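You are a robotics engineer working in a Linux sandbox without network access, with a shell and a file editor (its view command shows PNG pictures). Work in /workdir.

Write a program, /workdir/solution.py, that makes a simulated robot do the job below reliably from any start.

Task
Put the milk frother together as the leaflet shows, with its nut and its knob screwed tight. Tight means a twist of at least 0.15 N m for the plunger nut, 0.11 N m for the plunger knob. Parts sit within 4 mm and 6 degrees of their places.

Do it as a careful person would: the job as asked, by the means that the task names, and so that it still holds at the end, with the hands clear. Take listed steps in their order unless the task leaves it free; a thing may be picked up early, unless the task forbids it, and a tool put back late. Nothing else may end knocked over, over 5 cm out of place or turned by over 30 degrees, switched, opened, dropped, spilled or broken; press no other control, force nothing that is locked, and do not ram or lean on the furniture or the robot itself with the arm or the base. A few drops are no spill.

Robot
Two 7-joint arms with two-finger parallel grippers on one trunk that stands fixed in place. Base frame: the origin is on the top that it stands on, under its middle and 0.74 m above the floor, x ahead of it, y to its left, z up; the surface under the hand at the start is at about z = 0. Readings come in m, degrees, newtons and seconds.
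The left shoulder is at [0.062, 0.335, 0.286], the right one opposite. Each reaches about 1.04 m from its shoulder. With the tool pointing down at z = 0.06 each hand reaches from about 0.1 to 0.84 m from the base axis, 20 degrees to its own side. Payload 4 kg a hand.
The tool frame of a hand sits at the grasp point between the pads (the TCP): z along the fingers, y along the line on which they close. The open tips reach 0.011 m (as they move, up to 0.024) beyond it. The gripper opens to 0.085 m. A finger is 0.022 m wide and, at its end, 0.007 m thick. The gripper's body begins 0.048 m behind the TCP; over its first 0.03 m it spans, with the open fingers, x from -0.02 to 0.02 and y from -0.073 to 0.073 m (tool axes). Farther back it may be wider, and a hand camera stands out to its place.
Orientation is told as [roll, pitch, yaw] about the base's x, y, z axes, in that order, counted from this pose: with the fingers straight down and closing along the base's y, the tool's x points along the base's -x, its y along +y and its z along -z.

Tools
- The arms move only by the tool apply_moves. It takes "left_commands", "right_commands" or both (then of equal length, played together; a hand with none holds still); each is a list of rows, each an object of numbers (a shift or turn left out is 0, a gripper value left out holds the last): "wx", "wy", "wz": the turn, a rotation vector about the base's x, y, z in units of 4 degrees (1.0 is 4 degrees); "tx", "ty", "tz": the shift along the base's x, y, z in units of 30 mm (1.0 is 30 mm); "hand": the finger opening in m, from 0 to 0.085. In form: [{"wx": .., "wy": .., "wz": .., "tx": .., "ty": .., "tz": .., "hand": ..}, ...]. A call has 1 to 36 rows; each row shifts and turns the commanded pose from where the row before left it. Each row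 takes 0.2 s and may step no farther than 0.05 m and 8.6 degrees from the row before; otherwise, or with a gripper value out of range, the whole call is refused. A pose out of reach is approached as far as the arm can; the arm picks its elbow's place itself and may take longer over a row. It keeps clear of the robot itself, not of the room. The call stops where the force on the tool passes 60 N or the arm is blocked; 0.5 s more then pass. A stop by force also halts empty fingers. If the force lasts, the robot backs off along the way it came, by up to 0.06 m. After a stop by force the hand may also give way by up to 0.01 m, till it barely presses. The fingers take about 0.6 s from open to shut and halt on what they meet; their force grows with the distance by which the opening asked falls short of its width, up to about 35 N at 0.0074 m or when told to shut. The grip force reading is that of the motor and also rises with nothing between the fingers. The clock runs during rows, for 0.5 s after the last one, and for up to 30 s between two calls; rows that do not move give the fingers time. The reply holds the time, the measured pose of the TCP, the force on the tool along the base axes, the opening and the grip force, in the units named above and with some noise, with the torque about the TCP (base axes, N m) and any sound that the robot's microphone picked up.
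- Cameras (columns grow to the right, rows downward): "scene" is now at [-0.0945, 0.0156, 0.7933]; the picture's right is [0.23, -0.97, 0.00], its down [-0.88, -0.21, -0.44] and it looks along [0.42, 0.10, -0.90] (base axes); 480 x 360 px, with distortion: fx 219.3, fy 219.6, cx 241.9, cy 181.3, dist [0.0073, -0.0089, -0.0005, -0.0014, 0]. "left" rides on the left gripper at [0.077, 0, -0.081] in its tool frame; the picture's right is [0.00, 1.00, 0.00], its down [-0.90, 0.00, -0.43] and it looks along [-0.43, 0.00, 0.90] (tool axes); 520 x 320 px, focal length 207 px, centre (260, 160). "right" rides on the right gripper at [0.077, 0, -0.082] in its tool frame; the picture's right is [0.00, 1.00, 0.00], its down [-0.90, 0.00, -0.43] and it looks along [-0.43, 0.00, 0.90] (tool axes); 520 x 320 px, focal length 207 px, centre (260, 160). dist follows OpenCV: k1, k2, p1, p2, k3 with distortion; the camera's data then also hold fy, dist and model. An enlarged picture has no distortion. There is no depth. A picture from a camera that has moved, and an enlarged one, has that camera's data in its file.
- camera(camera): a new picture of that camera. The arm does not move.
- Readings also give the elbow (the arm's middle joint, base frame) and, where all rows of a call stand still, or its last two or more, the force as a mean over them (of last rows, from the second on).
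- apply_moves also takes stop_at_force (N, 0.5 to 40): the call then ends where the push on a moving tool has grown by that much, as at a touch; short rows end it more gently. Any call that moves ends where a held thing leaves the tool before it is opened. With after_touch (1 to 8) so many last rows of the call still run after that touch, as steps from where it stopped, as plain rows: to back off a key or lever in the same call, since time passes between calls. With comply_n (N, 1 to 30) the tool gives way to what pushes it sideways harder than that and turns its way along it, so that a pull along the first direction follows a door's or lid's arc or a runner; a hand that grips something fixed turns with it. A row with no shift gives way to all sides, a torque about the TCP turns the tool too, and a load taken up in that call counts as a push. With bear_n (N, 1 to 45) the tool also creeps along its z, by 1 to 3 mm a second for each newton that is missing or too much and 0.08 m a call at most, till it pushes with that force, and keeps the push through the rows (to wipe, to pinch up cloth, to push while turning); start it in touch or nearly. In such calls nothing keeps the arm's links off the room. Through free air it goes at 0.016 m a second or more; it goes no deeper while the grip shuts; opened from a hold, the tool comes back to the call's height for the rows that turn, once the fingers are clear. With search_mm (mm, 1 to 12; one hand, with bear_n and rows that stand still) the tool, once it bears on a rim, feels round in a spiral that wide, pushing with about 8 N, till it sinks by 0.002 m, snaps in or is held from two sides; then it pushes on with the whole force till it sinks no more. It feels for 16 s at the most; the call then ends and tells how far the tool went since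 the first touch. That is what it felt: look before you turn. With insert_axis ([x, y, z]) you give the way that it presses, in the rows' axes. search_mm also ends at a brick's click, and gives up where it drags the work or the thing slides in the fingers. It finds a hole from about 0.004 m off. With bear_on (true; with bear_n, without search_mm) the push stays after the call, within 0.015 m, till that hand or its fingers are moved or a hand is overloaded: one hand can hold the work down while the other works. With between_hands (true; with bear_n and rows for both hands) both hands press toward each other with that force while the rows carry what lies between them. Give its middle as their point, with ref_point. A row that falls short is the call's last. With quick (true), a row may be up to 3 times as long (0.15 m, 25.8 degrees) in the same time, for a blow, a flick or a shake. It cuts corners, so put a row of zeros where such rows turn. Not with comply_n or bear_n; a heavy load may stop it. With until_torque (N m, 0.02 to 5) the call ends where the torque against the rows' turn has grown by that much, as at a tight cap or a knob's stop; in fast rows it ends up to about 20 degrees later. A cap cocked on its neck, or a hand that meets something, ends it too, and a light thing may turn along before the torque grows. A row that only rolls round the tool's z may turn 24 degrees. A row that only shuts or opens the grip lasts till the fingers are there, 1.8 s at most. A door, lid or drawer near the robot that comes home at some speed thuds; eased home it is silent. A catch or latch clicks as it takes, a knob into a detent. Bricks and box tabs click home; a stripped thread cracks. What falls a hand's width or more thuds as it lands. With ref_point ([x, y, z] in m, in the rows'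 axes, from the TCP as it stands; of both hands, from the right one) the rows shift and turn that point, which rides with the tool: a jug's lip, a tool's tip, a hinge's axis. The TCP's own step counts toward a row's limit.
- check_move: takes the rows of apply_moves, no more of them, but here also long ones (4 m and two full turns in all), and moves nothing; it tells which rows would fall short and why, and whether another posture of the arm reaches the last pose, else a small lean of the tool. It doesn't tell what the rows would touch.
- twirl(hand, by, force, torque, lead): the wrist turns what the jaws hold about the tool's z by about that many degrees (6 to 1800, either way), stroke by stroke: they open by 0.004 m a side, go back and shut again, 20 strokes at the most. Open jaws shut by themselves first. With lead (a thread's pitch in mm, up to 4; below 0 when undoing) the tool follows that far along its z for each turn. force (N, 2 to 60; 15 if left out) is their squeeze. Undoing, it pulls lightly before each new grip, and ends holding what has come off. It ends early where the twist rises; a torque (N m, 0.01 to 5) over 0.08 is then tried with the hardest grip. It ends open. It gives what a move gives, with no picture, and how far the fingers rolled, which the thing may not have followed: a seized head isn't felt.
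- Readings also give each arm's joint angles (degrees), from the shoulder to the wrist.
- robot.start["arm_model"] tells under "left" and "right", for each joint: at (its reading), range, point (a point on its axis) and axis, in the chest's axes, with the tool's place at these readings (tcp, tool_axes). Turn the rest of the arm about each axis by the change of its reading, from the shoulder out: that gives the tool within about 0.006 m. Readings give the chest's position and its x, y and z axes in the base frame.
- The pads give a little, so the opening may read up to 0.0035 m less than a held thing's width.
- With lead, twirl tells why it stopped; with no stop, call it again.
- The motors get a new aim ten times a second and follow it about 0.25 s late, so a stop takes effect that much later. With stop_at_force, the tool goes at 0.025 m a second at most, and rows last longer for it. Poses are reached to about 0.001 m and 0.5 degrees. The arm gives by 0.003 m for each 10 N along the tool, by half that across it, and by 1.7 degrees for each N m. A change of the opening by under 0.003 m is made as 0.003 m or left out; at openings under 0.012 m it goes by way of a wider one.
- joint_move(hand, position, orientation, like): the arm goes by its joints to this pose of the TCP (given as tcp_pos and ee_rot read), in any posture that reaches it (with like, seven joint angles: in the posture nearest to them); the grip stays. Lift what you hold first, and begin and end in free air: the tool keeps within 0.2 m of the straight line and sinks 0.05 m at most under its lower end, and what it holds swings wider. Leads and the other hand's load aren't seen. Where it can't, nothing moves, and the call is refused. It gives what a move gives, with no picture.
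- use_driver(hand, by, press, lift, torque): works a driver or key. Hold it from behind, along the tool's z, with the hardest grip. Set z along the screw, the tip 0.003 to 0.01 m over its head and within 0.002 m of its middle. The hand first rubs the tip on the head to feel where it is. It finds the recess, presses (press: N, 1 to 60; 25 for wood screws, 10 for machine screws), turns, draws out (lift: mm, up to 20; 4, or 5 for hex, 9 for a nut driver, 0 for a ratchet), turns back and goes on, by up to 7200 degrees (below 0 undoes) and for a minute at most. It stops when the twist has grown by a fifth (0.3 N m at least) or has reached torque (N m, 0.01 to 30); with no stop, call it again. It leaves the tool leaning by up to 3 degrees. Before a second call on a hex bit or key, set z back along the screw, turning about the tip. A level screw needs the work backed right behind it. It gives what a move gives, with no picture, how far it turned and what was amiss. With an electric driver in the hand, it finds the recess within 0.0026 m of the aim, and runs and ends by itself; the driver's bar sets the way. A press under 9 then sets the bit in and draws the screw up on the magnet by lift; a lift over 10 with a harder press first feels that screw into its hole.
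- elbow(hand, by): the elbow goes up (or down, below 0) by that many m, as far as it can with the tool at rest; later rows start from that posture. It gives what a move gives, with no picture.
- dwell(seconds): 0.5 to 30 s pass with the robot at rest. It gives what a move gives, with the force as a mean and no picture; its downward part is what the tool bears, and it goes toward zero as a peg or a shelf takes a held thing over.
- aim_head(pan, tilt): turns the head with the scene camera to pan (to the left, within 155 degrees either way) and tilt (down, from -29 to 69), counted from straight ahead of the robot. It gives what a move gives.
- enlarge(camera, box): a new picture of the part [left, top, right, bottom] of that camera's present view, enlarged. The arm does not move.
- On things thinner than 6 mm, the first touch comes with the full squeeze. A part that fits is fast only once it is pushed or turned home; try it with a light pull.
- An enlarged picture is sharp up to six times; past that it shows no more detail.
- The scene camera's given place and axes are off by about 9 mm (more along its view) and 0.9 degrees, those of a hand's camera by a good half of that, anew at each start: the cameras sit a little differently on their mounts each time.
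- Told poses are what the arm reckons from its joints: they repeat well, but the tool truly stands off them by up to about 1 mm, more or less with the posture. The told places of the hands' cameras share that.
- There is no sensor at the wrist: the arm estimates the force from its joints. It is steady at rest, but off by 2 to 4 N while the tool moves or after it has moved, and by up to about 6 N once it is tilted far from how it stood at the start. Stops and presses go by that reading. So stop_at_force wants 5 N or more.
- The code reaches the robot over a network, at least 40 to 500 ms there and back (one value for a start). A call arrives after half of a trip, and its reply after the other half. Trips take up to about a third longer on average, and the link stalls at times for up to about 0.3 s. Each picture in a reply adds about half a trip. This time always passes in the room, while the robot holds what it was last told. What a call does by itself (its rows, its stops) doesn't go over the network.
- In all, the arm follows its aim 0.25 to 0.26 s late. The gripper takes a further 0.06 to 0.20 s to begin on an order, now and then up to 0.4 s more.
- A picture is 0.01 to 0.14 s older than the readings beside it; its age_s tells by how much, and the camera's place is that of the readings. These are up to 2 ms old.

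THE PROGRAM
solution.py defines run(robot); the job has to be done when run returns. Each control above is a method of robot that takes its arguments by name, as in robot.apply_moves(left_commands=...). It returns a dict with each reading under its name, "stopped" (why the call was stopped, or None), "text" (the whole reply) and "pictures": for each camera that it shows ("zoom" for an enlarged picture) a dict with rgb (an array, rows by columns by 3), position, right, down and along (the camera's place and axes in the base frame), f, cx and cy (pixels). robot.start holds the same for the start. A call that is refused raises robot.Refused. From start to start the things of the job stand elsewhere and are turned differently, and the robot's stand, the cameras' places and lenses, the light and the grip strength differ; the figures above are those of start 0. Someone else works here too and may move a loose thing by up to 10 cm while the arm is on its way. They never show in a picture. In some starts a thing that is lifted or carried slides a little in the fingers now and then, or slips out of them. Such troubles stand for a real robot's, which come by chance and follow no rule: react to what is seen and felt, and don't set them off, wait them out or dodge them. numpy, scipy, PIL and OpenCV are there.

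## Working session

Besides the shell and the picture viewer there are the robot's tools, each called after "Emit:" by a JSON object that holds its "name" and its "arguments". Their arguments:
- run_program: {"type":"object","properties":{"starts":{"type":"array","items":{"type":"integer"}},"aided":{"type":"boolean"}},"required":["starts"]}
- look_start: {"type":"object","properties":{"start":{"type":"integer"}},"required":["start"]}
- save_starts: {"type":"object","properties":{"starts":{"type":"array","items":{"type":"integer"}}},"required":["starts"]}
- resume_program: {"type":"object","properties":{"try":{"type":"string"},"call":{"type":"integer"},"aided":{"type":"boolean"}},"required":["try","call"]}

Start 0 reads:
time: 0.0
left_tcp_pos: [0.418, 0.4322, 0.3726]
left_ee_rot: [0.0, -0.1, 0.0]
left_wrist_force: [0.0, 0.0, 0.0]
left_torque: [0.0, 0.0, 0.0]
left_opening: 0.0851
left_grip_force: 0.1
left_joint angles: [22.4, 9.0, 46.5, 87.0, -6.6, 86.6, -155.9]
left_elbow: [0.1281, 0.31, 0.7009]
right_tcp_pos: [0.3703, 0.0646, 0.3163]
right_ee_rot: [0.0, 0.0, 0.0]
right_wrist_force: [0.0, 0.0, 0.0]
right_torque: [0.0, 0.0, 0.0]
right_opening: 0.0851
right_grip_force: 0.0
right_joint angles: [51.9, 26.8, 0.5, 69.7, -0.2, 83.5, 128.5]
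right_elbow: [0.1811, -0.1838, 0.661]
chest position: [0.0001, -0.0, 0.2857]
chest axes: [[1.0, 0.0, 0.0], [0.0, 1.0, 0.0], [0.0, 0.0, 1.0]]
head pan, tilt: [13.4, 64.1]
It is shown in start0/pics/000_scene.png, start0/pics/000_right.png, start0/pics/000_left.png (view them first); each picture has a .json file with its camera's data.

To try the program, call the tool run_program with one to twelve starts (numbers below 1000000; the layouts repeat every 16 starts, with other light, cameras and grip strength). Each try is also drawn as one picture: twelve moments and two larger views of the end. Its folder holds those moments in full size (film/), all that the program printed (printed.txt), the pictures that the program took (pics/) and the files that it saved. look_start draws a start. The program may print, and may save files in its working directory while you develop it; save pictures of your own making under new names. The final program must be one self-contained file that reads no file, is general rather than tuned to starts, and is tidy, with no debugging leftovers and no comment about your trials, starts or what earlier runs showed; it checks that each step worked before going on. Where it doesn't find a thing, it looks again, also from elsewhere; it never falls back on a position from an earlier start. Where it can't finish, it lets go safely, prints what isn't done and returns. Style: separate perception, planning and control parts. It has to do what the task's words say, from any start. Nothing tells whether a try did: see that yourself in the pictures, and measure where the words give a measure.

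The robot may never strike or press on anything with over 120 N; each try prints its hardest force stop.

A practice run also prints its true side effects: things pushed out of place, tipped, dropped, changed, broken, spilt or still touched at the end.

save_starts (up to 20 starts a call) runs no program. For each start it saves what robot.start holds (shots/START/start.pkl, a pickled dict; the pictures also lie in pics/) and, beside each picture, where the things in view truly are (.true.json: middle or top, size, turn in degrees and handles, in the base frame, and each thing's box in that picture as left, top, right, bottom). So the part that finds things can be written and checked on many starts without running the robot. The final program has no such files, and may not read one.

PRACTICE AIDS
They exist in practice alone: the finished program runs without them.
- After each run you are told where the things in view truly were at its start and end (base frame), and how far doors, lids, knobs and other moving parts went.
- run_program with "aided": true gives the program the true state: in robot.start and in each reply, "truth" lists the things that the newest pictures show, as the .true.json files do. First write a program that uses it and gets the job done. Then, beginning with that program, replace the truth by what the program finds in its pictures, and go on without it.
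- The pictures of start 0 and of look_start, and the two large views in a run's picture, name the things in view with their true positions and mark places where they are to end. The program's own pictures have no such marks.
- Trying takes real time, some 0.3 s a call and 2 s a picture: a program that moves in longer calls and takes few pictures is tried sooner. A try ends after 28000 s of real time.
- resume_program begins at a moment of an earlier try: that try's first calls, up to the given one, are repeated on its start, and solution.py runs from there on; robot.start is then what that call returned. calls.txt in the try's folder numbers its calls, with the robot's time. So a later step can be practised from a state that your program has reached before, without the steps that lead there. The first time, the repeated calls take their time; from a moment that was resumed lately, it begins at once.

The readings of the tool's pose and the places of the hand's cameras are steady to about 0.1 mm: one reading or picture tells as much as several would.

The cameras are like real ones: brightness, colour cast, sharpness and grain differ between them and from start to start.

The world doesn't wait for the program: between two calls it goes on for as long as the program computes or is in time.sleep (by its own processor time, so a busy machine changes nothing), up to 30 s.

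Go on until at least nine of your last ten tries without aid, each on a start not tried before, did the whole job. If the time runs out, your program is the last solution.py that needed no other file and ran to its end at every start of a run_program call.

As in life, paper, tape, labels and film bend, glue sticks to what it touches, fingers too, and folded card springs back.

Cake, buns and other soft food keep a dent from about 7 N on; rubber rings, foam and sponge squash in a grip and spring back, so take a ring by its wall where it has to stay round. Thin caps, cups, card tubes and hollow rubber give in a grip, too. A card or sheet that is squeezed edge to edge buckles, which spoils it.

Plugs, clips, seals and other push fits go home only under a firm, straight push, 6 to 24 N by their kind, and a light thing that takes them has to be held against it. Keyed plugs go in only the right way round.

```bash
cd /workdir; ls -laR . | head -50; cat start0/pics/*.json; nproc; free -g; python3 -V
```

```text
.:
total 16
drwxr-xr-x  4 agent agent 4096 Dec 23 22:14 .
drwxr-xr-x 22 root  root  4096 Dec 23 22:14 ..
drwxr-xr-x  2 agent agent 4096 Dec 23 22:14 pics
drwxr-xr-x  3 agent agent 4096 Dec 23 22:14 start0

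./pics:
total 8
drwxr-xr-x 2 agent agent 4096 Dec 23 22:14 .
drwxr-xr-x 4 agent agent 4096 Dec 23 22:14 ..

./start0:
total 12
drwxr-xr-x 3 agent agent 4096 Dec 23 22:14 .
drwxr-xr-x 4 agent agent 4096 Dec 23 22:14 ..
drwxr-xr-x 2 agent agent 4096 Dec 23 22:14 pics

./start0/pics:
total 816
drwxr-xr-x 2 agent agent   4096 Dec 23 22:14 .
drwxr-xr-x 3 agent agent   4096 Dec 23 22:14 ..
-rw-r--r-- 1 agent agent    197 Jan  1  1970 000_left.json
-rw-r--r-- 1 agent agent 275845 Jan  1  1970 000_left.png
-rw-r--r-- 1 agent agent    196 Jan  1  1970 000_right.json
-rw-r--r-- 1 agent agent 263507 Jan  1  1970 000_right.png
-rw-r--r-- 1 agent agent    276 Jan  1  1970 000_scene.json
-rw-r--r-- 1 agent agent 267955 Jan  1  1970 000_scene.png
{"position": [0.3416, 0.4322, 0.4536], "right": [-0.0004, 1.0, -0.0003], "down": [0.9008, 0.0005, 0.4344], "along": [0.4344, -0.0001, -0.9008], "f": 206.8, "cx": 260.0, "cy": 160.0, "age_s": 0.028}{"position": [0.2929, 0.0641, 0.3976], "right": [-0.001, 1.0, -0.0007], "down": [0.9019, 0.0012, 0.4321], "along": [0.4321, -0.0002, -0.9019], "f": 206.8, "cx": 260.0, "cy": 160.0, "age_s": 0.054}{"position": [-0.0945, 0.0156, 0.7933], "right": [0.2312, -0.9729, 0.0], "down": [-0.8752, -0.208, -0.4368], "along": [0.425, 0.101, -0.8996], "f": 219.3, "cx": 241.9, "cy": 181.3, "fy": 219.6, "dist": [0.0073, -0.0089, -0.0005, -0.0014, 0], "model": "radial", "age_s": 0.033}2
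               total        used        free      shared  buff/cache   available
Mem:               3           0           3           0           0           3
Swap:              0           0           0
Python 3.13.15
```

View /workdir/start0/pics/000_scene.png

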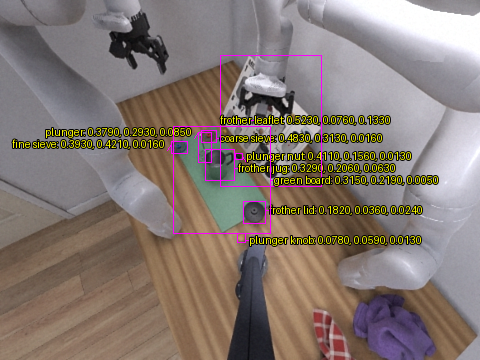

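View /workdir/start0/pics/000_right.png

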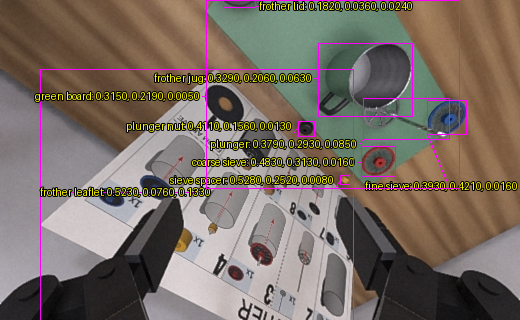

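View /workdir/start0/pics/000_left.png

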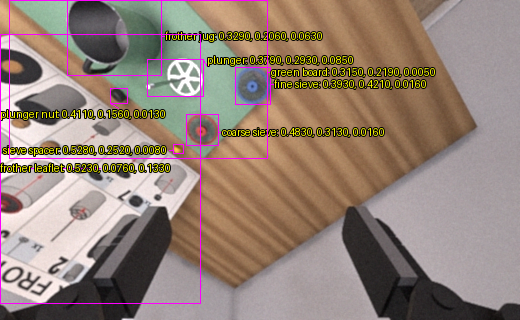

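Emit:
{"name": "save_starts", "arguments": {"starts": [0,1,2,3,4,5,6,7,8,9,10,11,12,13,14,15]}}

```text
shots/0: start.pkl, pics/000_scene.true.json, pics/000_right.true.json, pics/000_left.true.json
shots/1: start.pkl, pics/000_scene.true.json, pics/000_right.true.json, pics/000_left.true.json
shots/2: start.pkl, pics/000_scene.true.json, pics/000_right.true.json, pics/000_left.true.json
shots/3: start.pkl, pics/000_scene.true.json, pics/000_right.true.json, pics/000_left.true.json
shots/4: start.pkl, pics/000_scene.true.json, pics/000_right.true.json, pics/000_left.true.json
shots/5: start.pkl, pics/000_scene.true.json, pics/000_right.true.json, pics/000_left.true.json
shots/6: start.pkl, pics/000_scene.true.json, pics/000_right.true.json, pics/000_left.true.json
shots/7: start.pkl, pics/000_scene.true.json, pics/000_right.true.json, pics/000_left.true.json
shots/8: start.pkl, pics/000_scene.true.json, pics/000_right.true.json, pics/000_left.true.json
shots/9: start.pkl, pics/000_scene.true.json, pics/000_right.true.json, pics/000_left.true.json
shots/10: start.pkl, pics/000_scene.true.json, pics/000_right.true.json, pics/000_left.true.json
shots/11: start.pkl, pics/000_scene.true.json, pics/000_right.true.json, pics/000_left.true.json
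shots/12: start.pkl, pics/000_scene.true.json, pics/000_right.true.json, pics/000_left.true.json
shots/13: start.pkl, pics/000_scene.true.json, pics/000_right.true.json, pics/000_left.true.json
shots/14: start.pkl, pics/000_scene.true.json, pics/000_right.true.json, pics/000_left.true.json
shots/15: start.pkl, pics/000_scene.true.json, pics/000_right.true.json, pics/000_left.true.json
```

Emit:
{"name": "look_start", "arguments": {"start": 1}}

```text
time: 0.0
left_tcp_pos: [0.4047, 0.219, 0.3503]
left_ee_rot: [0.0, 0.0, 0.0]
left_wrist_force: [0.0, 0.0, 0.0]
left_torque: [0.0, 0.0, 0.0]
left_opening: 0.0851
left_grip_force: 0.1
left_joint angles: [-14.9, 9.8, -38.9, 90.1, 6.2, 82.3, 155.5]
left_elbow: [0.123, 0.3541, 0.7012]
right_tcp_pos: [0.4352, -0.1491, 0.3325]
right_ee_rot: [0.0, 0.0, 0.0]
right_wrist_force: [0.0, 0.0, 0.0]
right_torque: [0.0, 0.0, 0.0]
right_opening: 0.0851
right_grip_force: 0.0
right_joint angles: [-3.5, 19.1, -41.2, 83.6, 12.6, 82.0, 142.2]
right_elbow: [0.1929, -0.3451, 0.685]
chest position: [0.0002, -0.0, 0.2858]
chest axes: [[1.0, 0.0, 0.0], [0.0, 1.0, 0.0], [0.0, 0.0, 1.0]]
head pan, tilt: [-4.6, 61.5]
pictures: runs/002_start1/pics/000_scene.png, runs/002_start1/pics/000_right.png, runs/002_start1/pics/000_left.png
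```

```bash
cd /workdir; ls shots/0 shots/0/pics runs runs/*; cat shots/0/pics/000_scene.true.json; echo; cat shots/0/pics/000_right.true.json; python3 -c "
import pickle
d=pickle.load(open('shots/0/start.pkl','rb'))
for k,v in d.items():
    if k=='pictures':
        for c,p in v.items(): print(c,{a:(b if a!='rgb' else b.shape) for a,b in p.items()})
    else: print(k,':',v)
"
```

```text
runs:
002_start1

runs/002_start1:
pics

shots/0:
pics
start.pkl

shots/0/pics:
000_left.json
000_left.png
000_left.true.json
000_right.json
000_right.png
000_right.true.json
000_scene.json
000_scene.png
000_scene.true.json
{"time_s": 0.0, "things": [{"name": "frother jug", "centre": [0.329, 0.206, 0.063], "size": [0.078, 0.116, 0.105], "yaw": -135.0, "tilt": 0, "foot_top_z": [0.01, 0.115], "box": [205, 149, 234, 180]}, {"name": "plunger", "centre": [0.379, 0.293, 0.085], "size": [0.066, 0.066, 0.15], "yaw": 24.0, "tilt": 0, "foot_top_z": [0.01, 0.16], "box": [198, 132, 211, 162]}, {"name": "coarse sieve", "centre": [0.483, 0.313, 0.016], "size": [0.068, 0.068, 0.011], "yaw": -135.0, "tilt": 0, "foot_top_z": [0.01, 0.021], "box": [201, 130, 216, 142]}, {"name": "fine sieve", "centre": [0.393, 0.421, 0.016], "size": [0.068, 0.068, 0.011], "yaw": -129.0, "tilt": 0, "foot_top_z": [0.01, 0.021], "box": [171, 141, 187, 153]}, {"name": "sieve spacer", "centre": [0.528, 0.252, 0.008], "size": [0.018, 0.018, 0.011], "yaw": -124.0, "tilt": 90, "foot_top_z": [-0.003, 0.02]}, {"name": "frother lid", "centre": [0.182, 0.036, 0.024], "size": [0.082, 0.082, 0.027], "yaw": 24.0, "tilt": 0, "foot_top_z": [0.01, 0.037], "box": [243, 201, 265, 223]}, {"name": "plunger nut", "centre": [0.411, 0.156, 0.013], "size": [0.026, 0.026, 0.014], "yaw": -89.0, "tilt": 36, "foot_top_z": [-0.003, 0.03], "box": [235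, 153, 242, 159]}, {"name": "plunger knob", "centre": [0.078, 0.059, 0.013], "size": [0.03, 0.03, 0.026], "yaw": -72.0, "tilt": 0, "foot_top_z": [0.0, 0.026], "box": [237, 233, 245, 242]}, {"name": "frother leaflet", "centre": [0.523, 0.076, 0.133], "size": [0.42, 0.193, 0.265], "yaw": -134.0, "tilt": 0, "foot_top_z": [0.0, 0.265], "box": [220, 55, 321, 186]}, {"name": "green board", "centre": [0.315, 0.219, 0.005], "size": [0.46, 0.21, 0.01], "yaw": -135.0, "tilt": 0, "foot_top_z": [0.0, 0.01], "box": [173, 126, 270, 233]}]}
{"time_s": 0.0, "things": [{"name": "frother jug", "centre": [0.329, 0.206, 0.063], "size": [0.078, 0.116, 0.105], "yaw": -135.0, "tilt": 0, "foot_top_z": [0.01, 0.115], "box": [318, 43, 412, 116]}, {"name": "plunger", "centre": [0.379, 0.293, 0.085], "size": [0.066, 0.066, 0.15], "yaw": 24.0, "tilt": 0, "foot_top_z": [0.01, 0.16], "box": [363, 98, 449, 139]}, {"name": "coarse sieve", "centre": [0.483, 0.313, 0.016], "size": [0.068, 0.068, 0.011], "yaw": -135.0, "tilt": 0, "foot_top_z": [0.01, 0.021], "box": [361, 146, 395, 176]}, {"name": "fine sieve", "centre": [0.393, 0.421, 0.016], "size": [0.068, 0.068, 0.011], "yaw": -129.0, "tilt": 0, "foot_top_z": [0.01, 0.021], "box": [427, 100, 466, 134]}, {"name": "sieve spacer", "centre": [0.528, 0.252, 0.008], "size": [0.018, 0.018, 0.011], "yaw": -124.0, "tilt": 90, "foot_top_z": [-0.003, 0.02], "box": [340, 175, 349, 184]}, {"name": "frother lid", "centre": [0.182, 0.036, 0.024], "size": [0.082, 0.082, 0.027], "yaw": 24.0, "tilt": 0, "foot_top_z": [0.01, 0.037], "box": [223, 0, 255, 7]}, {"name": "plunger nut", "centre": [0.411, 0.156, 0.013], "size": [0.026, 0.026, 0.014], "yaw": -89.0, "tilt": 36, "foot_top_z": [-0.003, 0.03], "box": [298, 121, 314, 136]}, {"name": "plunger knob", "centre": [0.078,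 0.059, 0.013], "size": [0.03, 0.03, 0.026], "yaw": -72.0, "tilt": 0, "foot_top_z": [0.0, 0.026]}, {"name": "frother leaflet", "centre": [0.523, 0.076, 0.133], "size": [0.42, 0.193, 0.265], "yaw": -134.0, "tilt": 0, "foot_top_z": [0.0, 0.265], "box": [40, 69, 353, 320]}, {"name": "green board", "centre": [0.315, 0.219, 0.005], "size": [0.46, 0.21, 0.01], "yaw": -135.0, "tilt": 0, "foot_top_z": [0.0, 0.01], "box": [206, 0, 459, 188]}]}stopped : None
text : time: 0.0
left_tcp_pos: [0.418, 0.4322, 0.3726]
left_ee_rot: [0.0, -0.1, 0.0]
left_wrist_force: [0.0, 0.0, 0.0]
left_torque: [0.0, 0.0, 0.0]
left_opening: 0.0851
left_grip_force: 0.1
left_joint angles: [22.4, 9.0, 46.5, 87.0, -6.6, 86.6, -155.9]
left_elbow: [0.1281, 0.31, 0.7009]
right_tcp_pos: [0.3703, 0.0646, 0.3163]
right_ee_rot: [0.0, 0.0, 0.0]
right_wrist_force: [0.0, 0.0, 0.0]
right_torque: [0.0, 0.0, 0.0]
right_opening: 0.0851
right_grip_force: 0.0
right_joint angles: [51.9, 26.8, 0.5, 69.7, -0.2, 83.5, 128.5]
right_elbow: [0.1811, -0.1838, 0.661]
chest position: [0.0001, -0.0, 0.2857]
chest axes: [[1.0, 0.0, 0.0], [0.0, 1.0, 0.0], [0.0, 0.0, 1.0]]
head pan, tilt: [13.4, 64.1]
time : 0.0
left_tcp_pos : [0.418, 0.4322, 0.3726]
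left_ee_rot : [0.0, -0.1, 0.0]
left_wrist_force : [0.0, 0.0, 0.0]
left_torque : [0.0, 0.0, 0.0]
left_opening : 0.0851
left_grip_force : 0.1
left_joint angles : [22.4, 9.0, 46.5, 87.0, -6.6, 86.6, -155.9]
left_elbow : [0.1281, 0.31, 0.7009]
right_tcp_pos : [0.3703, 0.0646, 0.3163]
right_ee_rot : [0.0, 0.0, 0.0]
right_wrist_force : [0.0, 0.0, 0.0]
right_torque : [0.0, 0.0, 0.0]
right_opening : 0.0851
right_grip_force : 0.0
right_joint angles : [51.9, 26.8, 0.5, 69.7, -0.2, 83.5, 128.5]
right_elbow : [0.1811, -0.1838, 0.661]
chest position : [0.0001, -0.0, 0.2857]
chest axes : [[1.0, 0.0, 0.0], [0.0, 1.0, 0.0], [0.0, 0.0, 1.0]]
head pan, tilt : [13.4, 64.1]
scene {'position': array([-0.0945,  0.0156,  0.7933]), 'right': array([ 0.2312, -0.9729,  0.    ]), 'down': array([-0.8752, -0.208 , -0.4368]), 'along': array([ 0.425 ,  0.101 , -0.8996]), 'f': 219.3, 'cx': 241.9, 'cy': 181.3, 'fy': 219.6, 'dist': array([ 0.0073, -0.0089, -0.0005, -0.0014,  0.    ]), 'model': 'radial', 'age_s': 0.033, 'rgb': (360, 480, 3)}
right {'position': array([0.2929, 0.0641, 0.3976]), 'right': array([-1.e-03,  1.e+00, -7.e-04]), 'down': array([0.9019, 0.0012, 0.4321]), 'along': array([ 4.321e-01, -2.000e-04, -9.019e-01]), 'f': 206.8, 'cx': 260.0, 'cy': 160.0, 'age_s': 0.054, 'rgb': (320, 520, 3)}
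left {'position': array([0.3416, 0.4322, 0.4536]), 'right': array([-4.e-04,  1.e+00, -3.e-04]), 'down': array([9.008e-01, 5.000e-04, 4.344e-01]), 'along': array([ 4.344e-01, -1.000e-04, -9.008e-01]), 'f': 206.8, 'cx': 260.0, 'cy': 160.0, 'age_s': 0.028, 'rgb': (320, 520, 3)}
arm_model : {'left': {'at': [22.4, 9.03, 46.51, 87.03, -6.59, 86.61, -155.88], 'range': [[-175.0, 175.0], [-126.0, 126.0], [-175.0, 175.0], [2.0, 145.0], [-175.0, 175.0], [-117.0, 117.0], [-175.0, 175.0]], 'point': [[0.06, 0.33, -0.1283], [0.062, 0.335, 0.0], [0.095, 0.3283, 0.2078], [0.1281, 0.3099, 0.4149], [0.3206, 0.3891, 0.4023], [0.4172, 0.4322, 0.3963], [0.4176, 0.4321, 0.2288]], 'axis': [[0.0, 0.0, -1.0], [0.3811, 0.9245, 0.0], [0.1451, -0.0598, 0.9876], [-0.4001, 0.9094, 0.1139], [0.9112, 0.4081, -0.0568], [-0.4088, 0.9126, -0.0008], [0.0024, 0.0002, -1.0]], 'slides': [False, False, False, False, False, False, False], 'tcp': [0.418, 0.4321, 0.0868], 'tool_axes': [[-1.0, -0.0001, -0.0024], [-0.0001, 1.0, 0.0002], [0.0024, 0.0002, -1.0]]}, 'right': {'at': [51.92, 26.8, 0.47, 69.7, -0.23, 83.52, 128.54], 'range': [[-175.0, 175.0], [-126.0, 126.0], [-175.0, 175.0], [2.0, 145.0], [-175.0, 175.0], [-117.0, 117.0], [-175.0, 175.0]], 'point': [[0.06, -0.33, -0.1283], [0.0642, -0.3333, 0.0], [0.1278, -0.2626, 0.1878], [0.1813, -0.184, 0.3756], [0.3052, -0.018, 0.352], [0.3707, 0.0645, 0.34], [0.3704, 0.0646, 0.1725]], 'axis': [[0.0, 0.0, 1.0], [-0.7872, 0.6168, 0.0], [-0.2781, -0.3549, -0.8926], [-0.7826, 0.6225, -0.0037], [-0.6188, -0.7774, 0.1133], [-0.7824, 0.6228, 0.0003], [0.0004, 0.0001, 1.0]], 'slides': [False, False, False, False, False, False, False], 'tcp': [0.3704, 0.0646, 0.0305], 'tool_axes': [[-1.0, -0.0004, 0.0004], [-0.0004, 1.0, -0.0001], [-0.0004, -0.0001, -1.0]]}}
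```

View /workdir/runs/002_start1/pics/000_scene.png

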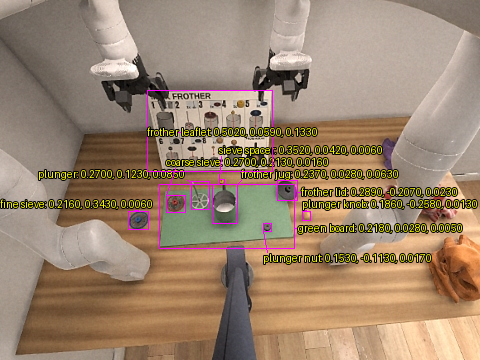

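View /workdir/runs/002_start1/pics/000_right.png

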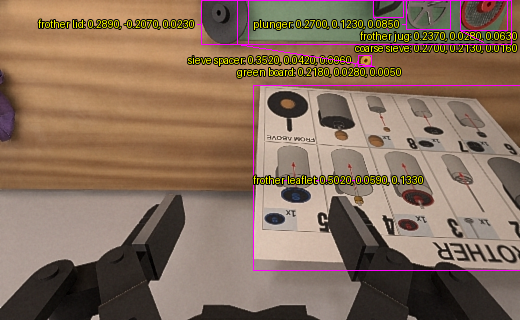

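```bash
cd /workdir; mkdir -p dev; cat > dev/sheet.py <<'E'
import pickle,sys,json,numpy as np,cv2
ims=[]
for s in range(16):
    d=pickle.load(open(f'shots/{s}/start.pkl','rb'))
    im=d['pictures']['scene']['rgb'][:,:,::-1].copy()
    cv2.putText(im,str(s),(5,25),0,0.8,(0,0,255),2)
    ims.append(im)
    T={}
    for c in ['scene','left','right']:
        for t in json.load(open(f'shots/{s}/pics/000_{c}.true.json'))['things']: T[t['name']]=t
    print('start',s,d['head pan, tilt'],d['left_tcp_pos'],d['right_tcp_pos'])
    for n,t in T.items(): print('   %-16s'%n,t['centre'],t['size'],'yaw',t['yaw'],'tilt',t['tilt'],t['foot_top_z'], {k:v for k,v in t.items() if k not in('name','centre','size','yaw','tilt','foot_top_z','box')})
for k in range(2):
    cv2.imwrite(f'dev/sheet{k}.png',np.vstack([np.hstack(ims[8*k+i*4:8*k+i*4+4]) for i in range(2)]))
E
python3 dev/sheet.py
```

```text
start 0 [13.4, 64.1] [0.418, 0.4322, 0.3726] [0.3703, 0.0646, 0.3163]
   frother jug      [0.329, 0.206, 0.063] [0.078, 0.116, 0.105] yaw -135.0 tilt 0 [0.01, 0.115] {}
   plunger          [0.379, 0.293, 0.085] [0.066, 0.066, 0.15] yaw 24.0 tilt 0 [0.01, 0.16] {}
   coarse sieve     [0.483, 0.313, 0.016] [0.068, 0.068, 0.011] yaw -135.0 tilt 0 [0.01, 0.021] {}
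   fine sieve       [0.393, 0.421, 0.016] [0.068, 0.068, 0.011] yaw -129.0 tilt 0 [0.01, 0.021] {}
   sieve spacer     [0.528, 0.252, 0.008] [0.018, 0.018, 0.011] yaw -124.0 tilt 90 [-0.003, 0.02] {}
   frother lid      [0.182, 0.036, 0.024] [0.082, 0.082, 0.027] yaw 24.0 tilt 0 [0.01, 0.037] {}
   plunger nut      [0.411, 0.156, 0.013] [0.026, 0.026, 0.014] yaw -89.0 tilt 36 [-0.003, 0.03] {}
   plunger knob     [0.078, 0.059, 0.013] [0.03, 0.03, 0.026] yaw -72.0 tilt 0 [0.0, 0.026] {}
   frother leaflet  [0.523, 0.076, 0.133] [0.42, 0.193, 0.265] yaw -134.0 tilt 0 [0.0, 0.265] {}
   green board      [0.315, 0.219, 0.005] [0.46, 0.21, 0.01] yaw -135.0 tilt 0 [0.0, 0.01] {}
start 1 [-4.6, 61.5] [0.4047, 0.219, 0.3503] [0.4352, -0.1491, 0.3325]
   frother jug      [0.237, 0.028, 0.063] [0.078, 0.116, 0.105] yaw -90.0 tilt 0 [0.01, 0.115] {}
   plunger          [0.27, 0.123, 0.085] [0.066, 0.066, 0.15] yaw -90.0 tilt 0 [0.01, 0.16] {}
   coarse sieve     [0.27, 0.213, 0.016] [0.068, 0.068, 0.011] yaw -90.0 tilt 0 [0.01, 0.021] {}
   fine sieve       [0.216, 0.343, 0.006] [0.068, 0.068, 0.011] yaw -129.0 tilt 0 [0.0, 0.011] {}
   sieve spacer     [0.352, 0.042, 0.006] [0.018, 0.018, 0.011] yaw 83.0 tilt 0 [0.0, 0.011] {}
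   frother lid      [0.289, -0.207, 0.023] [0.082, 0.082, 0.027] yaw -51.0 tilt 18 [-0.008, 0.053] {}
   plunger nut      [0.153, -0.113, 0.017] [0.026, 0.026, 0.014] yaw -35.0 tilt 0 [0.01, 0.024] {}
   plunger knob     [0.186, -0.258, 0.013] [0.03, 0.03, 0.026] yaw -11.0 tilt 0 [0.0, 0.026] {}
   frother leaflet  [0.502, 0.059, 0.133] [0.42, 0.193, 0.265] yaw -93.0 tilt 0 [0.0, 0.265] {}
   green board      [0.218, 0.028, 0.005] [0.46, 0.21, 0.01] yaw -90.0 tilt 0 [0.0, 0.01] {}
start 2 [26.1, 67.8] [0.4349, 0.4496, 0.3372] [0.3759, 0.0218, 0.3124]
   frother jug      [0.304, 0.152, 0.063] [0.078, 0.116, 0.105] yaw -150.0 tilt 0 [0.01, 0.115] {}
   plunger          [0.416, 0.194, 0.085] [0.066, 0.066, 0.15] yaw 49.0 tilt 0 [0.01, 0.16] {}
   coarse sieve     [0.483, 0.243, 0.016] [0.068, 0.068, 0.011] yaw -135.0 tilt 0 [0.01, 0.021] {}
   fine sieve       [0.42, 0.373, 0.015] [0.068, 0.068, 0.011] yaw 53.0 tilt 17 [-0.001, 0.031] {}
   sieve spacer     [0.346, 0.228, 0.016] [0.018, 0.018, 0.011] yaw -67.0 tilt 0 [0.01, 0.021] {}
   frother lid      [0.2, -0.033, 0.024] [0.082, 0.082, 0.027] yaw 63.0 tilt 0 [0.01, 0.037] {}
   plunger nut      [0.378, 0.272, 0.017] [0.026, 0.026, 0.014] yaw -89.0 tilt 0 [0.01, 0.024] {}
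   plunger knob     [0.115, 0.058, 0.023] [0.03, 0.03, 0.026] yaw -8.0 tilt 0 [0.01, 0.036] {}
   frother leaflet  [0.511, -0.008, 0.133] [0.42, 0.193, 0.265] yaw -136.0 tilt 0 [0.0, 0.265] {}
   green board      [0.315, 0.148, 0.005] [0.46, 0.21, 0.01] yaw -135.0 tilt 0 [0.0, 0.01] {}
start 3 [4.5, 63.2] [0.3935, 0.4804, 0.3202] [0.3748, 0.0351, 0.2672]
   frother jug      [0.308, 0.12, 0.063] [0.078, 0.116, 0.105] yaw 43.0 tilt 0 [0.01, 0.115] {}
   plunger          [0.406, 0.19, 0.085] [0.066, 0.066, 0.15] yaw -132.0 tilt 0 [0.01, 0.16] {}
   coarse sieve     [0.465, 0.257, 0.016] [0.068, 0.068, 0.011] yaw -132.0 tilt 0 [0.01, 0.021] {}
   fine sieve       [0.165, 0.107, 0.016] [0.068, 0.068, 0.011] yaw -105.0 tilt 0 [0.01, 0.021] {}
   sieve spacer     [0.341, 0.215, 0.016] [0.018, 0.018, 0.011] yaw -146.0 tilt 0 [0.01, 0.021] {}
   frother lid      [0.176, -0.063, 0.02] [0.082, 0.082, 0.027] yaw 15.0 tilt 12 [-0.005, 0.046] {}
   plunger nut      [0.225, 0.171, 0.017] [0.026, 0.026, 0.014] yaw -79.0 tilt 0 [0.01, 0.024] {}
   plunger knob     [0.248, 0.051, 0.023] [0.03, 0.03, 0.026] yaw 113.0 tilt 0 [0.01, 0.036] {}
   frother leaflet  [0.509, 0.004, 0.133] [0.42, 0.193, 0.265] yaw -131.0 tilt 0 [0.0, 0.265] {}
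   green board      [0.304, 0.153, 0.005] [0.46, 0.21, 0.01] yaw -132.0 tilt 0 [0.0, 0.01] {}
start 4 [27.2, 62.0] [0.4775, 0.4869, 0.3226] [0.3758, -0.0013, 0.3385]
   frother jug      [0.329, 0.135, 0.063] [0.078, 0.116, 0.105] yaw -135.0 tilt 0 [0.01, 0.115] {}
   plunger          [0.419, 0.179, 0.085] [0.066, 0.066, 0.15] yaw -135.0 tilt 0 [0.01, 0.16] {}
   coarse sieve     [0.483, 0.243, 0.016] [0.068, 0.068, 0.011] yaw -135.0 tilt 0 [0.01, 0.021] {}
   fine sieve       [0.437, 0.322, 0.016] [0.068, 0.068, 0.011] yaw 56.0 tilt 0 [0.01, 0.021] {}
   sieve spacer     [0.365, 0.294, 0.016] [0.018, 0.018, 0.011] yaw 131.0 tilt 0 [0.01, 0.021] {}
   frother lid      [0.275, 0.032, 0.024] [0.082, 0.082, 0.027] yaw -101.0 tilt 0 [0.01, 0.037] {}
   plunger nut      [0.24, -0.062, 0.017] [0.026, 0.026, 0.014] yaw -123.0 tilt 0 [0.01, 0.024] {}
   plunger knob     [0.137, -0.082, 0.013] [0.03, 0.03, 0.026] yaw 140.0 tilt 0 [0.0, 0.026] {}
   frother leaflet  [0.514, -0.048, 0.133] [0.42, 0.193, 0.265] yaw -141.0 tilt 0 [0.0, 0.265] {}
   green board      [0.315, 0.148, 0.005] [0.46, 0.21, 0.01] yaw -135.0 tilt 0 [0.0, 0.01] {}
start 5 [14.4, 56.5] [0.3924, 0.2407, 0.3789] [0.4504, -0.0914, 0.3115]
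   frother jug      [0.329, 0.135, 0.063] [0.078, 0.116, 0.105] yaw -135.0 tilt 0 [0.01, 0.115] {}
   plunger          [0.419, 0.179, 0.085] [0.066, 0.066, 0.15] yaw -135.0 tilt 0 [0.01, 0.16] {}
   coarse sieve     [0.494, 0.228, 0.016] [0.068, 0.068, 0.011] yaw -38.0 tilt 0 [0.01, 0.021] {}
   fine sieve       [0.441, 0.334, 0.016] [0.068, 0.068, 0.011] yaw 14.0 tilt 0 [0.01, 0.021] {}
   sieve spacer     [0.158, -0.087, 0.006] [0.018, 0.018, 0.011] yaw 65.0 tilt 0 [0.0, 0.011] {}
   frother lid      [0.284, 0.047, 0.024] [0.082, 0.082, 0.027] yaw 132.0 tilt 0 [0.01, 0.037] {}
   plunger nut      [0.196, -0.056, 0.017] [0.026, 0.026, 0.014] yaw 93.0 tilt 0 [0.01, 0.024] {}
   plunger knob     [0.221, -0.007, 0.023] [0.03, 0.03, 0.026] yaw -142.0 tilt 0 [0.01, 0.036] {}
   frother leaflet  [0.507, -0.033, 0.133] [0.42, 0.193, 0.265] yaw -142.0 tilt 0 [0.0, 0.265] {}
   green board      [0.315, 0.148, 0.005] [0.46, 0.21, 0.01] yaw -135.0 tilt 0 [0.0, 0.01] {}
start 6 [21.8, 62.9] [0.4073, 0.5298, 0.3065] [0.3737, 0.0354, 0.3061]
   frother jug      [0.271, 0.176, 0.063] [0.078, 0.116, 0.105] yaw -77.0 tilt 0 [0.01, 0.115] {}
   plunger          [0.32, 0.273, 0.085] [0.066, 0.066, 0.15] yaw -90.0 tilt 0 [0.01, 0.16] {}
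   coarse sieve     [0.354, 0.382, 0.016] [0.068, 0.068, 0.011] yaw 93.0 tilt 0 [0.01, 0.021] {}
   fine sieve       [0.185, 0.39, 0.016] [0.068, 0.068, 0.011] yaw -14.0 tilt 0 [0.01, 0.021] {}
   frother lid      [0.316, 0.043, 0.024] [0.082, 0.082, 0.027] yaw -90.0 tilt 0 [0.01, 0.037] {}
   plunger nut      [0.241, 0.009, 0.017] [0.026, 0.026, 0.014] yaw -153.0 tilt 0 [0.01, 0.024] {}
   plunger knob     [0.194, -0.094, 0.013] [0.03, 0.03, 0.026] yaw -97.0 tilt 0 [0.0, 0.026] {}
   frother leaflet  [0.515, 0.189, 0.133] [0.42, 0.193, 0.265] yaw -91.0 tilt 0 [0.0, 0.265] {}
   green board      [0.268, 0.178, 0.005] [0.46, 0.21, 0.01] yaw -90.0 tilt 0 [0.0, 0.01] {}
start 7 [17.8, 63.7] [0.4374, 0.3232, 0.3735] [0.3762, -0.0068, 0.3811]
   frother jug      [0.223, 0.015, 0.063] [0.078, 0.116, 0.105] yaw -70.0 tilt 0 [0.01, 0.115] {}
   plunger          [0.27, 0.123, 0.085] [0.066, 0.066, 0.15] yaw -90.0 tilt 0 [0.01, 0.16] {}
   coarse sieve     [0.27, 0.213, 0.016] [0.068, 0.068, 0.011] yaw -90.0 tilt 0 [0.01, 0.021] {}
   fine sieve       [0.151, 0.26, 0.015] [0.068, 0.068, 0.011] yaw 77.0 tilt 18 [-0.002, 0.033] {}
   sieve spacer     [0.134, 0.172, 0.016] [0.018, 0.018, 0.011] yaw -17.0 tilt 0 [0.01, 0.021] {}
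   frother lid      [0.252, -0.185, 0.024] [0.082, 0.082, 0.027] yaw 34.0 tilt 0 [0.01, 0.037] {}
   plunger nut      [0.198, -0.075, 0.017] [0.026, 0.026, 0.014] yaw 85.0 tilt 0 [0.01, 0.024] {}
   plunger knob     [0.134, -0.169, 0.023] [0.03, 0.03, 0.026] yaw 83.0 tilt 0 [0.01, 0.036] {}
   frother leaflet  [0.486, 0.051, 0.133] [0.42, 0.193, 0.265] yaw -87.0 tilt 0 [0.0, 0.265] {}
   green board      [0.218, 0.028, 0.005] [0.46, 0.21, 0.01] yaw -90.0 tilt 0 [0.0, 0.01] {}
start 8 [9.3, 65.8] [0.4083, 0.3589, 0.3579] [0.3699, -0.0682, 0.3759]
   frother jug      [0.329, 0.135, 0.063] [0.078, 0.116, 0.105] yaw -135.0 tilt 0 [0.01, 0.115] {}
   plunger          [0.419, 0.179, 0.085] [0.066, 0.066, 0.15] yaw -135.0 tilt 0 [0.01, 0.16] {}
   coarse sieve     [0.483, 0.243, 0.016] [0.068, 0.068, 0.011] yaw -135.0 tilt 0 [0.01, 0.021] {}
   fine sieve       [0.373, 0.331, 0.016] [0.068, 0.068, 0.011] yaw -163.0 tilt 0 [0.01, 0.021] {}
   sieve spacer     [0.158, 0.006, 0.016] [0.018, 0.018, 0.011] yaw -11.0 tilt 0 [0.01, 0.021] {}
   frother lid      [0.281, -0.007, 0.024] [0.082, 0.082, 0.027] yaw 137.0 tilt 0 [0.01, 0.037] {}
   plunger nut      [0.142, -0.092, 0.007] [0.026, 0.026, 0.014] yaw 25.0 tilt 0 [0.0, 0.014] {}
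   plunger knob     [0.219, -0.128, 0.013] [0.03, 0.03, 0.026] yaw 50.0 tilt 0 [0.0, 0.026] {}
   frother leaflet  [0.502, -0.015, 0.133] [0.42, 0.193, 0.265] yaw -137.0 tilt 0 [0.0, 0.265] {}
   green board      [0.315, 0.148, 0.005] [0.46, 0.21, 0.01] yaw -135.0 tilt 0 [0.0, 0.01] {}
start 9 [22.7, 54.7] [0.3624, 0.2833, 0.3883] [0.3727, -0.0526, 0.3509]
   frother jug      [0.324, 0.115, 0.063] [0.078, 0.116, 0.105] yaw -133.0 tilt 0 [0.01, 0.115] {}
   plunger          [0.409, 0.17, 0.085] [0.066, 0.066, 0.15] yaw -9.0 tilt 0 [0.01, 0.16] {}
   coarse sieve     [0.617, 0.272, 0.006] [0.068, 0.068, 0.011] yaw -42.0 tilt 0 [0.0, 0.011] {}
   fine sieve       [0.482, 0.329, 0.012] [0.068, 0.068, 0.011] yaw -118.0 tilt 12 [-0.002, 0.026] {}
   sieve spacer     [0.302, -0.029, 0.006] [0.018, 0.018, 0.011] yaw -42.0 tilt 0 [0.0, 0.011] {}
   frother lid      [0.254, 0.019, 0.024] [0.082, 0.082, 0.027] yaw -135.0 tilt 0 [0.01, 0.037] {}
   plunger nut      [0.167, -0.056, 0.013] [0.026, 0.026, 0.014] yaw 132.0 tilt 90 [-0.003, 0.029] {}
   plunger knob     [0.216, 0.162, 0.023] [0.03, 0.03, 0.026] yaw 20.0 tilt 0 [0.01, 0.036] {}
   frother leaflet  [0.505, -0.006, 0.133] [0.42, 0.193, 0.265] yaw -135.0 tilt 0 [0.0, 0.265] {}
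   green board      [0.315, 0.148, 0.005] [0.46, 0.21, 0.01] yaw -135.0 tilt 0 [0.0, 0.01] {}
start 10 [37.6, 62.0] [0.3735, 0.4892, 0.3799] [0.3715, 0.0621, 0.2673]
   frother jug      [0.303, 0.175, 0.063] [0.078, 0.116, 0.105] yaw 85.0 tilt 0 [0.01, 0.115] {}
   plunger          [0.419, 0.25, 0.085] [0.066, 0.066, 0.15] yaw -135.0 tilt 0 [0.01, 0.16] {}
   coarse sieve     [0.483, 0.313, 0.016] [0.068, 0.068, 0.011] yaw -135.0 tilt 0 [0.01, 0.021] {}
   fine sieve       [0.409, 0.387, 0.016] [0.068, 0.068, 0.011] yaw -135.0 tilt 0 [0.01, 0.021] {}
   sieve spacer     [0.578, 0.41, 0.006] [0.018, 0.018, 0.011] yaw -152.0 tilt 0 [0.0, 0.011] {}
   frother lid      [0.178, 0.013, 0.021] [0.082, 0.082, 0.027] yaw 38.0 tilt 14 [-0.003, 0.045] {}
   plunger nut      [0.077, 0.062, 0.007] [0.026, 0.026, 0.014] yaw 102.0 tilt 0 [0.0, 0.014] {}
   plunger knob     [0.129, 0.124, 0.023] [0.03, 0.03, 0.026] yaw 31.0 tilt 0 [0.01, 0.036] {}
   frother leaflet  [0.536, 0.042, 0.133] [0.42, 0.193, 0.265] yaw -131.0 tilt 0 [0.0, 0.265] {}
   green board      [0.315, 0.219, 0.005] [0.46, 0.21, 0.01] yaw -135.0 tilt 0 [0.0, 0.01] {}
start 11 [19.2, 65.4] [0.3473, 0.5226, 0.3833] [0.3761, 0.0058, 0.328]
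   frother jug      [0.259, 0.206, 0.063] [0.078, 0.116, 0.105] yaw 23.0 tilt 0 [0.01, 0.115] {}
   plunger          [0.32, 0.323, 0.085] [0.066, 0.066, 0.15] yaw -90.0 tilt 0 [0.01, 0.16] {}
   coarse sieve     [0.32, 0.413, 0.016] [0.068, 0.068, 0.011] yaw -90.0 tilt 0 [0.01, 0.021] {}
   fine sieve       [0.211, 0.384, 0.016] [0.068, 0.068, 0.011] yaw -177.0 tilt 0 [0.01, 0.021] {}
   sieve spacer     [0.39, 0.404, 0.006] [0.018, 0.018, 0.011] yaw 21.0 tilt 0 [0.0, 0.011] {}
   frother lid      [0.328, 0.046, 0.024] [0.082, 0.082, 0.027] yaw 167.0 tilt 0 [0.01, 0.037] {}
   plunger nut      [0.237, -0.01, 0.013] [0.026, 0.026, 0.014] yaw -91.0 tilt 35 [0.0, 0.026] {}
   plunger knob     [0.211, 0.06, 0.023] [0.03, 0.03, 0.026] yaw 9.0 tilt 0 [0.01, 0.036] {}
   frother leaflet  [0.533, 0.264, 0.133] [0.42, 0.193, 0.265] yaw -86.0 tilt 0 [0.0, 0.265] {}
   green board      [0.268, 0.228, 0.005] [0.46, 0.21, 0.01] yaw -90.0 tilt 0 [0.0, 0.01] {}
start 12 [9.4, 62.2] [0.4322, 0.4719, 0.3666] [0.3762, -0.0033, 0.3246]
   frother jug      [0.336, 0.129, 0.063] [0.078, 0.116, 0.105] yaw -135.0 tilt 0 [0.01, 0.115] {}
   plunger          [0.419, 0.179, 0.085] [0.066, 0.066, 0.15] yaw -135.0 tilt 0 [0.01, 0.16] {}
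   coarse sieve     [0.483, 0.243, 0.016] [0.068, 0.068, 0.011] yaw -135.0 tilt 0 [0.01, 0.021] {}
   fine sieve       [0.433, 0.367, 0.014] [0.068, 0.068, 0.011] yaw -16.0 tilt 14 [-0.003, 0.031] {}
   sieve spacer     [0.205, 0.098, 0.016] [0.018, 0.018, 0.011] yaw -158.0 tilt 0 [0.01, 0.021] {}
   frother lid      [0.275, 0.011, 0.024] [0.082, 0.082, 0.027] yaw 30.0 tilt 0 [0.01, 0.037] {}
   plunger nut      [0.294, 0.236, 0.017] [0.026, 0.026, 0.014] yaw -144.0 tilt 0 [0.01, 0.024] {}
   plunger knob     [0.134, -0.095, 0.013] [0.03, 0.03, 0.026] yaw -11.0 tilt 0 [0.0, 0.026] {}
   frother leaflet  [0.513, 0.003, 0.133] [0.42, 0.193, 0.265] yaw -134.0 tilt 0 [0.0, 0.265] {}
   green board      [0.315, 0.148, 0.005] [0.46, 0.21, 0.01] yaw -135.0 tilt 0 [0.0, 0.01] {}
start 13 [13.8, 61.0] [0.4596, 0.5326, 0.3572] [0.3691, 0.0712, 0.288]
   frother jug      [0.287, 0.178, 0.063] [0.078, 0.116, 0.105] yaw -90.0 tilt 0 [0.01, 0.115] {}
   plunger          [0.32, 0.273, 0.085] [0.066, 0.066, 0.15] yaw -90.0 tilt 0 [0.01, 0.16] {}
   coarse sieve     [0.35, 0.365, 0.016] [0.068, 0.068, 0.011] yaw -59.0 tilt 0 [0.01, 0.021] {}
   fine sieve       [0.22, 0.334, 0.016] [0.068, 0.068, 0.011] yaw 180.0 tilt 0 [0.01, 0.021] {}
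   sieve spacer     [0.189, 0.269, 0.016] [0.018, 0.018, 0.011] yaw 141.0 tilt 0 [0.01, 0.021] {}
   frother lid      [0.296, 0.066, 0.024] [0.082, 0.082, 0.027] yaw -73.0 tilt 0 [0.01, 0.037] {}
   plunger nut      [0.222, -0.017, 0.017] [0.026, 0.026, 0.014] yaw 88.0 tilt 0 [0.01, 0.024] {}
   plunger knob     [0.433, 0.071, 0.014] [0.03, 0.03, 0.026] yaw 48.0 tilt 136 [-0.008, 0.036] {}
   frother leaflet  [0.532, 0.197, 0.133] [0.42, 0.193, 0.265] yaw -85.0 tilt 0 [0.0, 0.265] {}
   green board      [0.268, 0.178, 0.005] [0.46, 0.21, 0.01] yaw -90.0 tilt 0 [0.0, 0.01] {}
start 14 [12.5, 60.7] [0.4154, 0.4691, 0.3831] [0.3759, 0.0196, 0.3639]
   frother jug      [0.32, 0.142, 0.063] [0.078, 0.116, 0.105] yaw 169.0 tilt 0 [0.01, 0.115] {}
   plunger          [0.425, 0.258, 0.085] [0.066, 0.066, 0.15] yaw -35.0 tilt 0 [0.01, 0.16] {}
   coarse sieve     [0.488, 0.368, 0.006] [0.068, 0.068, 0.011] yaw -140.0 tilt 0 [0.0, 0.011] {}
   fine sieve       [0.336, 0.289, 0.016] [0.068, 0.068, 0.011] yaw 71.0 tilt 0 [0.01, 0.021] {}
   sieve spacer     [0.15, -0.018, 0.016] [0.018, 0.018, 0.011] yaw -168.0 tilt 0 [0.01, 0.021] {}
   frother lid      [0.244, 0.015, 0.024] [0.082, 0.082, 0.027] yaw -126.0 tilt 0 [0.01, 0.037] {}
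   plunger nut      [0.212, -0.067, 0.017] [0.026, 0.026, 0.014] yaw -168.0 tilt 0 [0.01, 0.024] {}
   plunger knob     [0.156, 0.04, 0.023] [0.03, 0.03, 0.026] yaw 50.0 tilt 0 [0.01, 0.036] {}
   frother leaflet  [0.515, -0.016, 0.133] [0.42, 0.193, 0.265] yaw -143.0 tilt 0 [0.0, 0.265] {}
   green board      [0.284, 0.153, 0.005] [0.46, 0.21, 0.01] yaw -126.0 tilt 0 [0.0, 0.01] {}
start 15 [11.2, 59.8] [0.3726, 0.4553, 0.3349] [0.3727, 0.0533, 0.3136]
   frother jug      [0.329, 0.135, 0.063] [0.078, 0.116, 0.105] yaw -135.0 tilt 0 [0.01, 0.115] {}
   plunger          [0.419, 0.179, 0.085] [0.066, 0.066, 0.15] yaw -135.0 tilt 0 [0.01, 0.16] {}
   coarse sieve     [0.483, 0.243, 0.016] [0.068, 0.068, 0.011] yaw -135.0 tilt 0 [0.01, 0.021] {}
   fine sieve       [0.453, 0.346, 0.014] [0.068, 0.068, 0.011] yaw 124.0 tilt 15 [-0.002, 0.029] {}
   sieve spacer     [0.288, 0.217, 0.016] [0.018, 0.018, 0.011] yaw 2.0 tilt 0 [0.01, 0.021] {}
   frother lid      [0.237, -0.033, 0.024] [0.082, 0.082, 0.027] yaw 41.0 tilt 0 [0.01, 0.037] {}
   plunger nut      [0.214, 0.069, 0.017] [0.026, 0.026, 0.014] yaw 26.0 tilt 0 [0.01, 0.024] {}
   plunger knob     [0.296, 0.042, 0.023] [0.03, 0.03, 0.026] yaw -83.0 tilt 0 [0.01, 0.036] {}
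   frother leaflet  [0.498, -0.013, 0.133] [0.42, 0.193, 0.265] yaw -132.0 tilt 0 [0.0, 0.265] {}
   green board      [0.315, 0.148, 0.005] [0.46, 0.21, 0.01] yaw -135.0 tilt 0 [0.0, 0.01] {}
```

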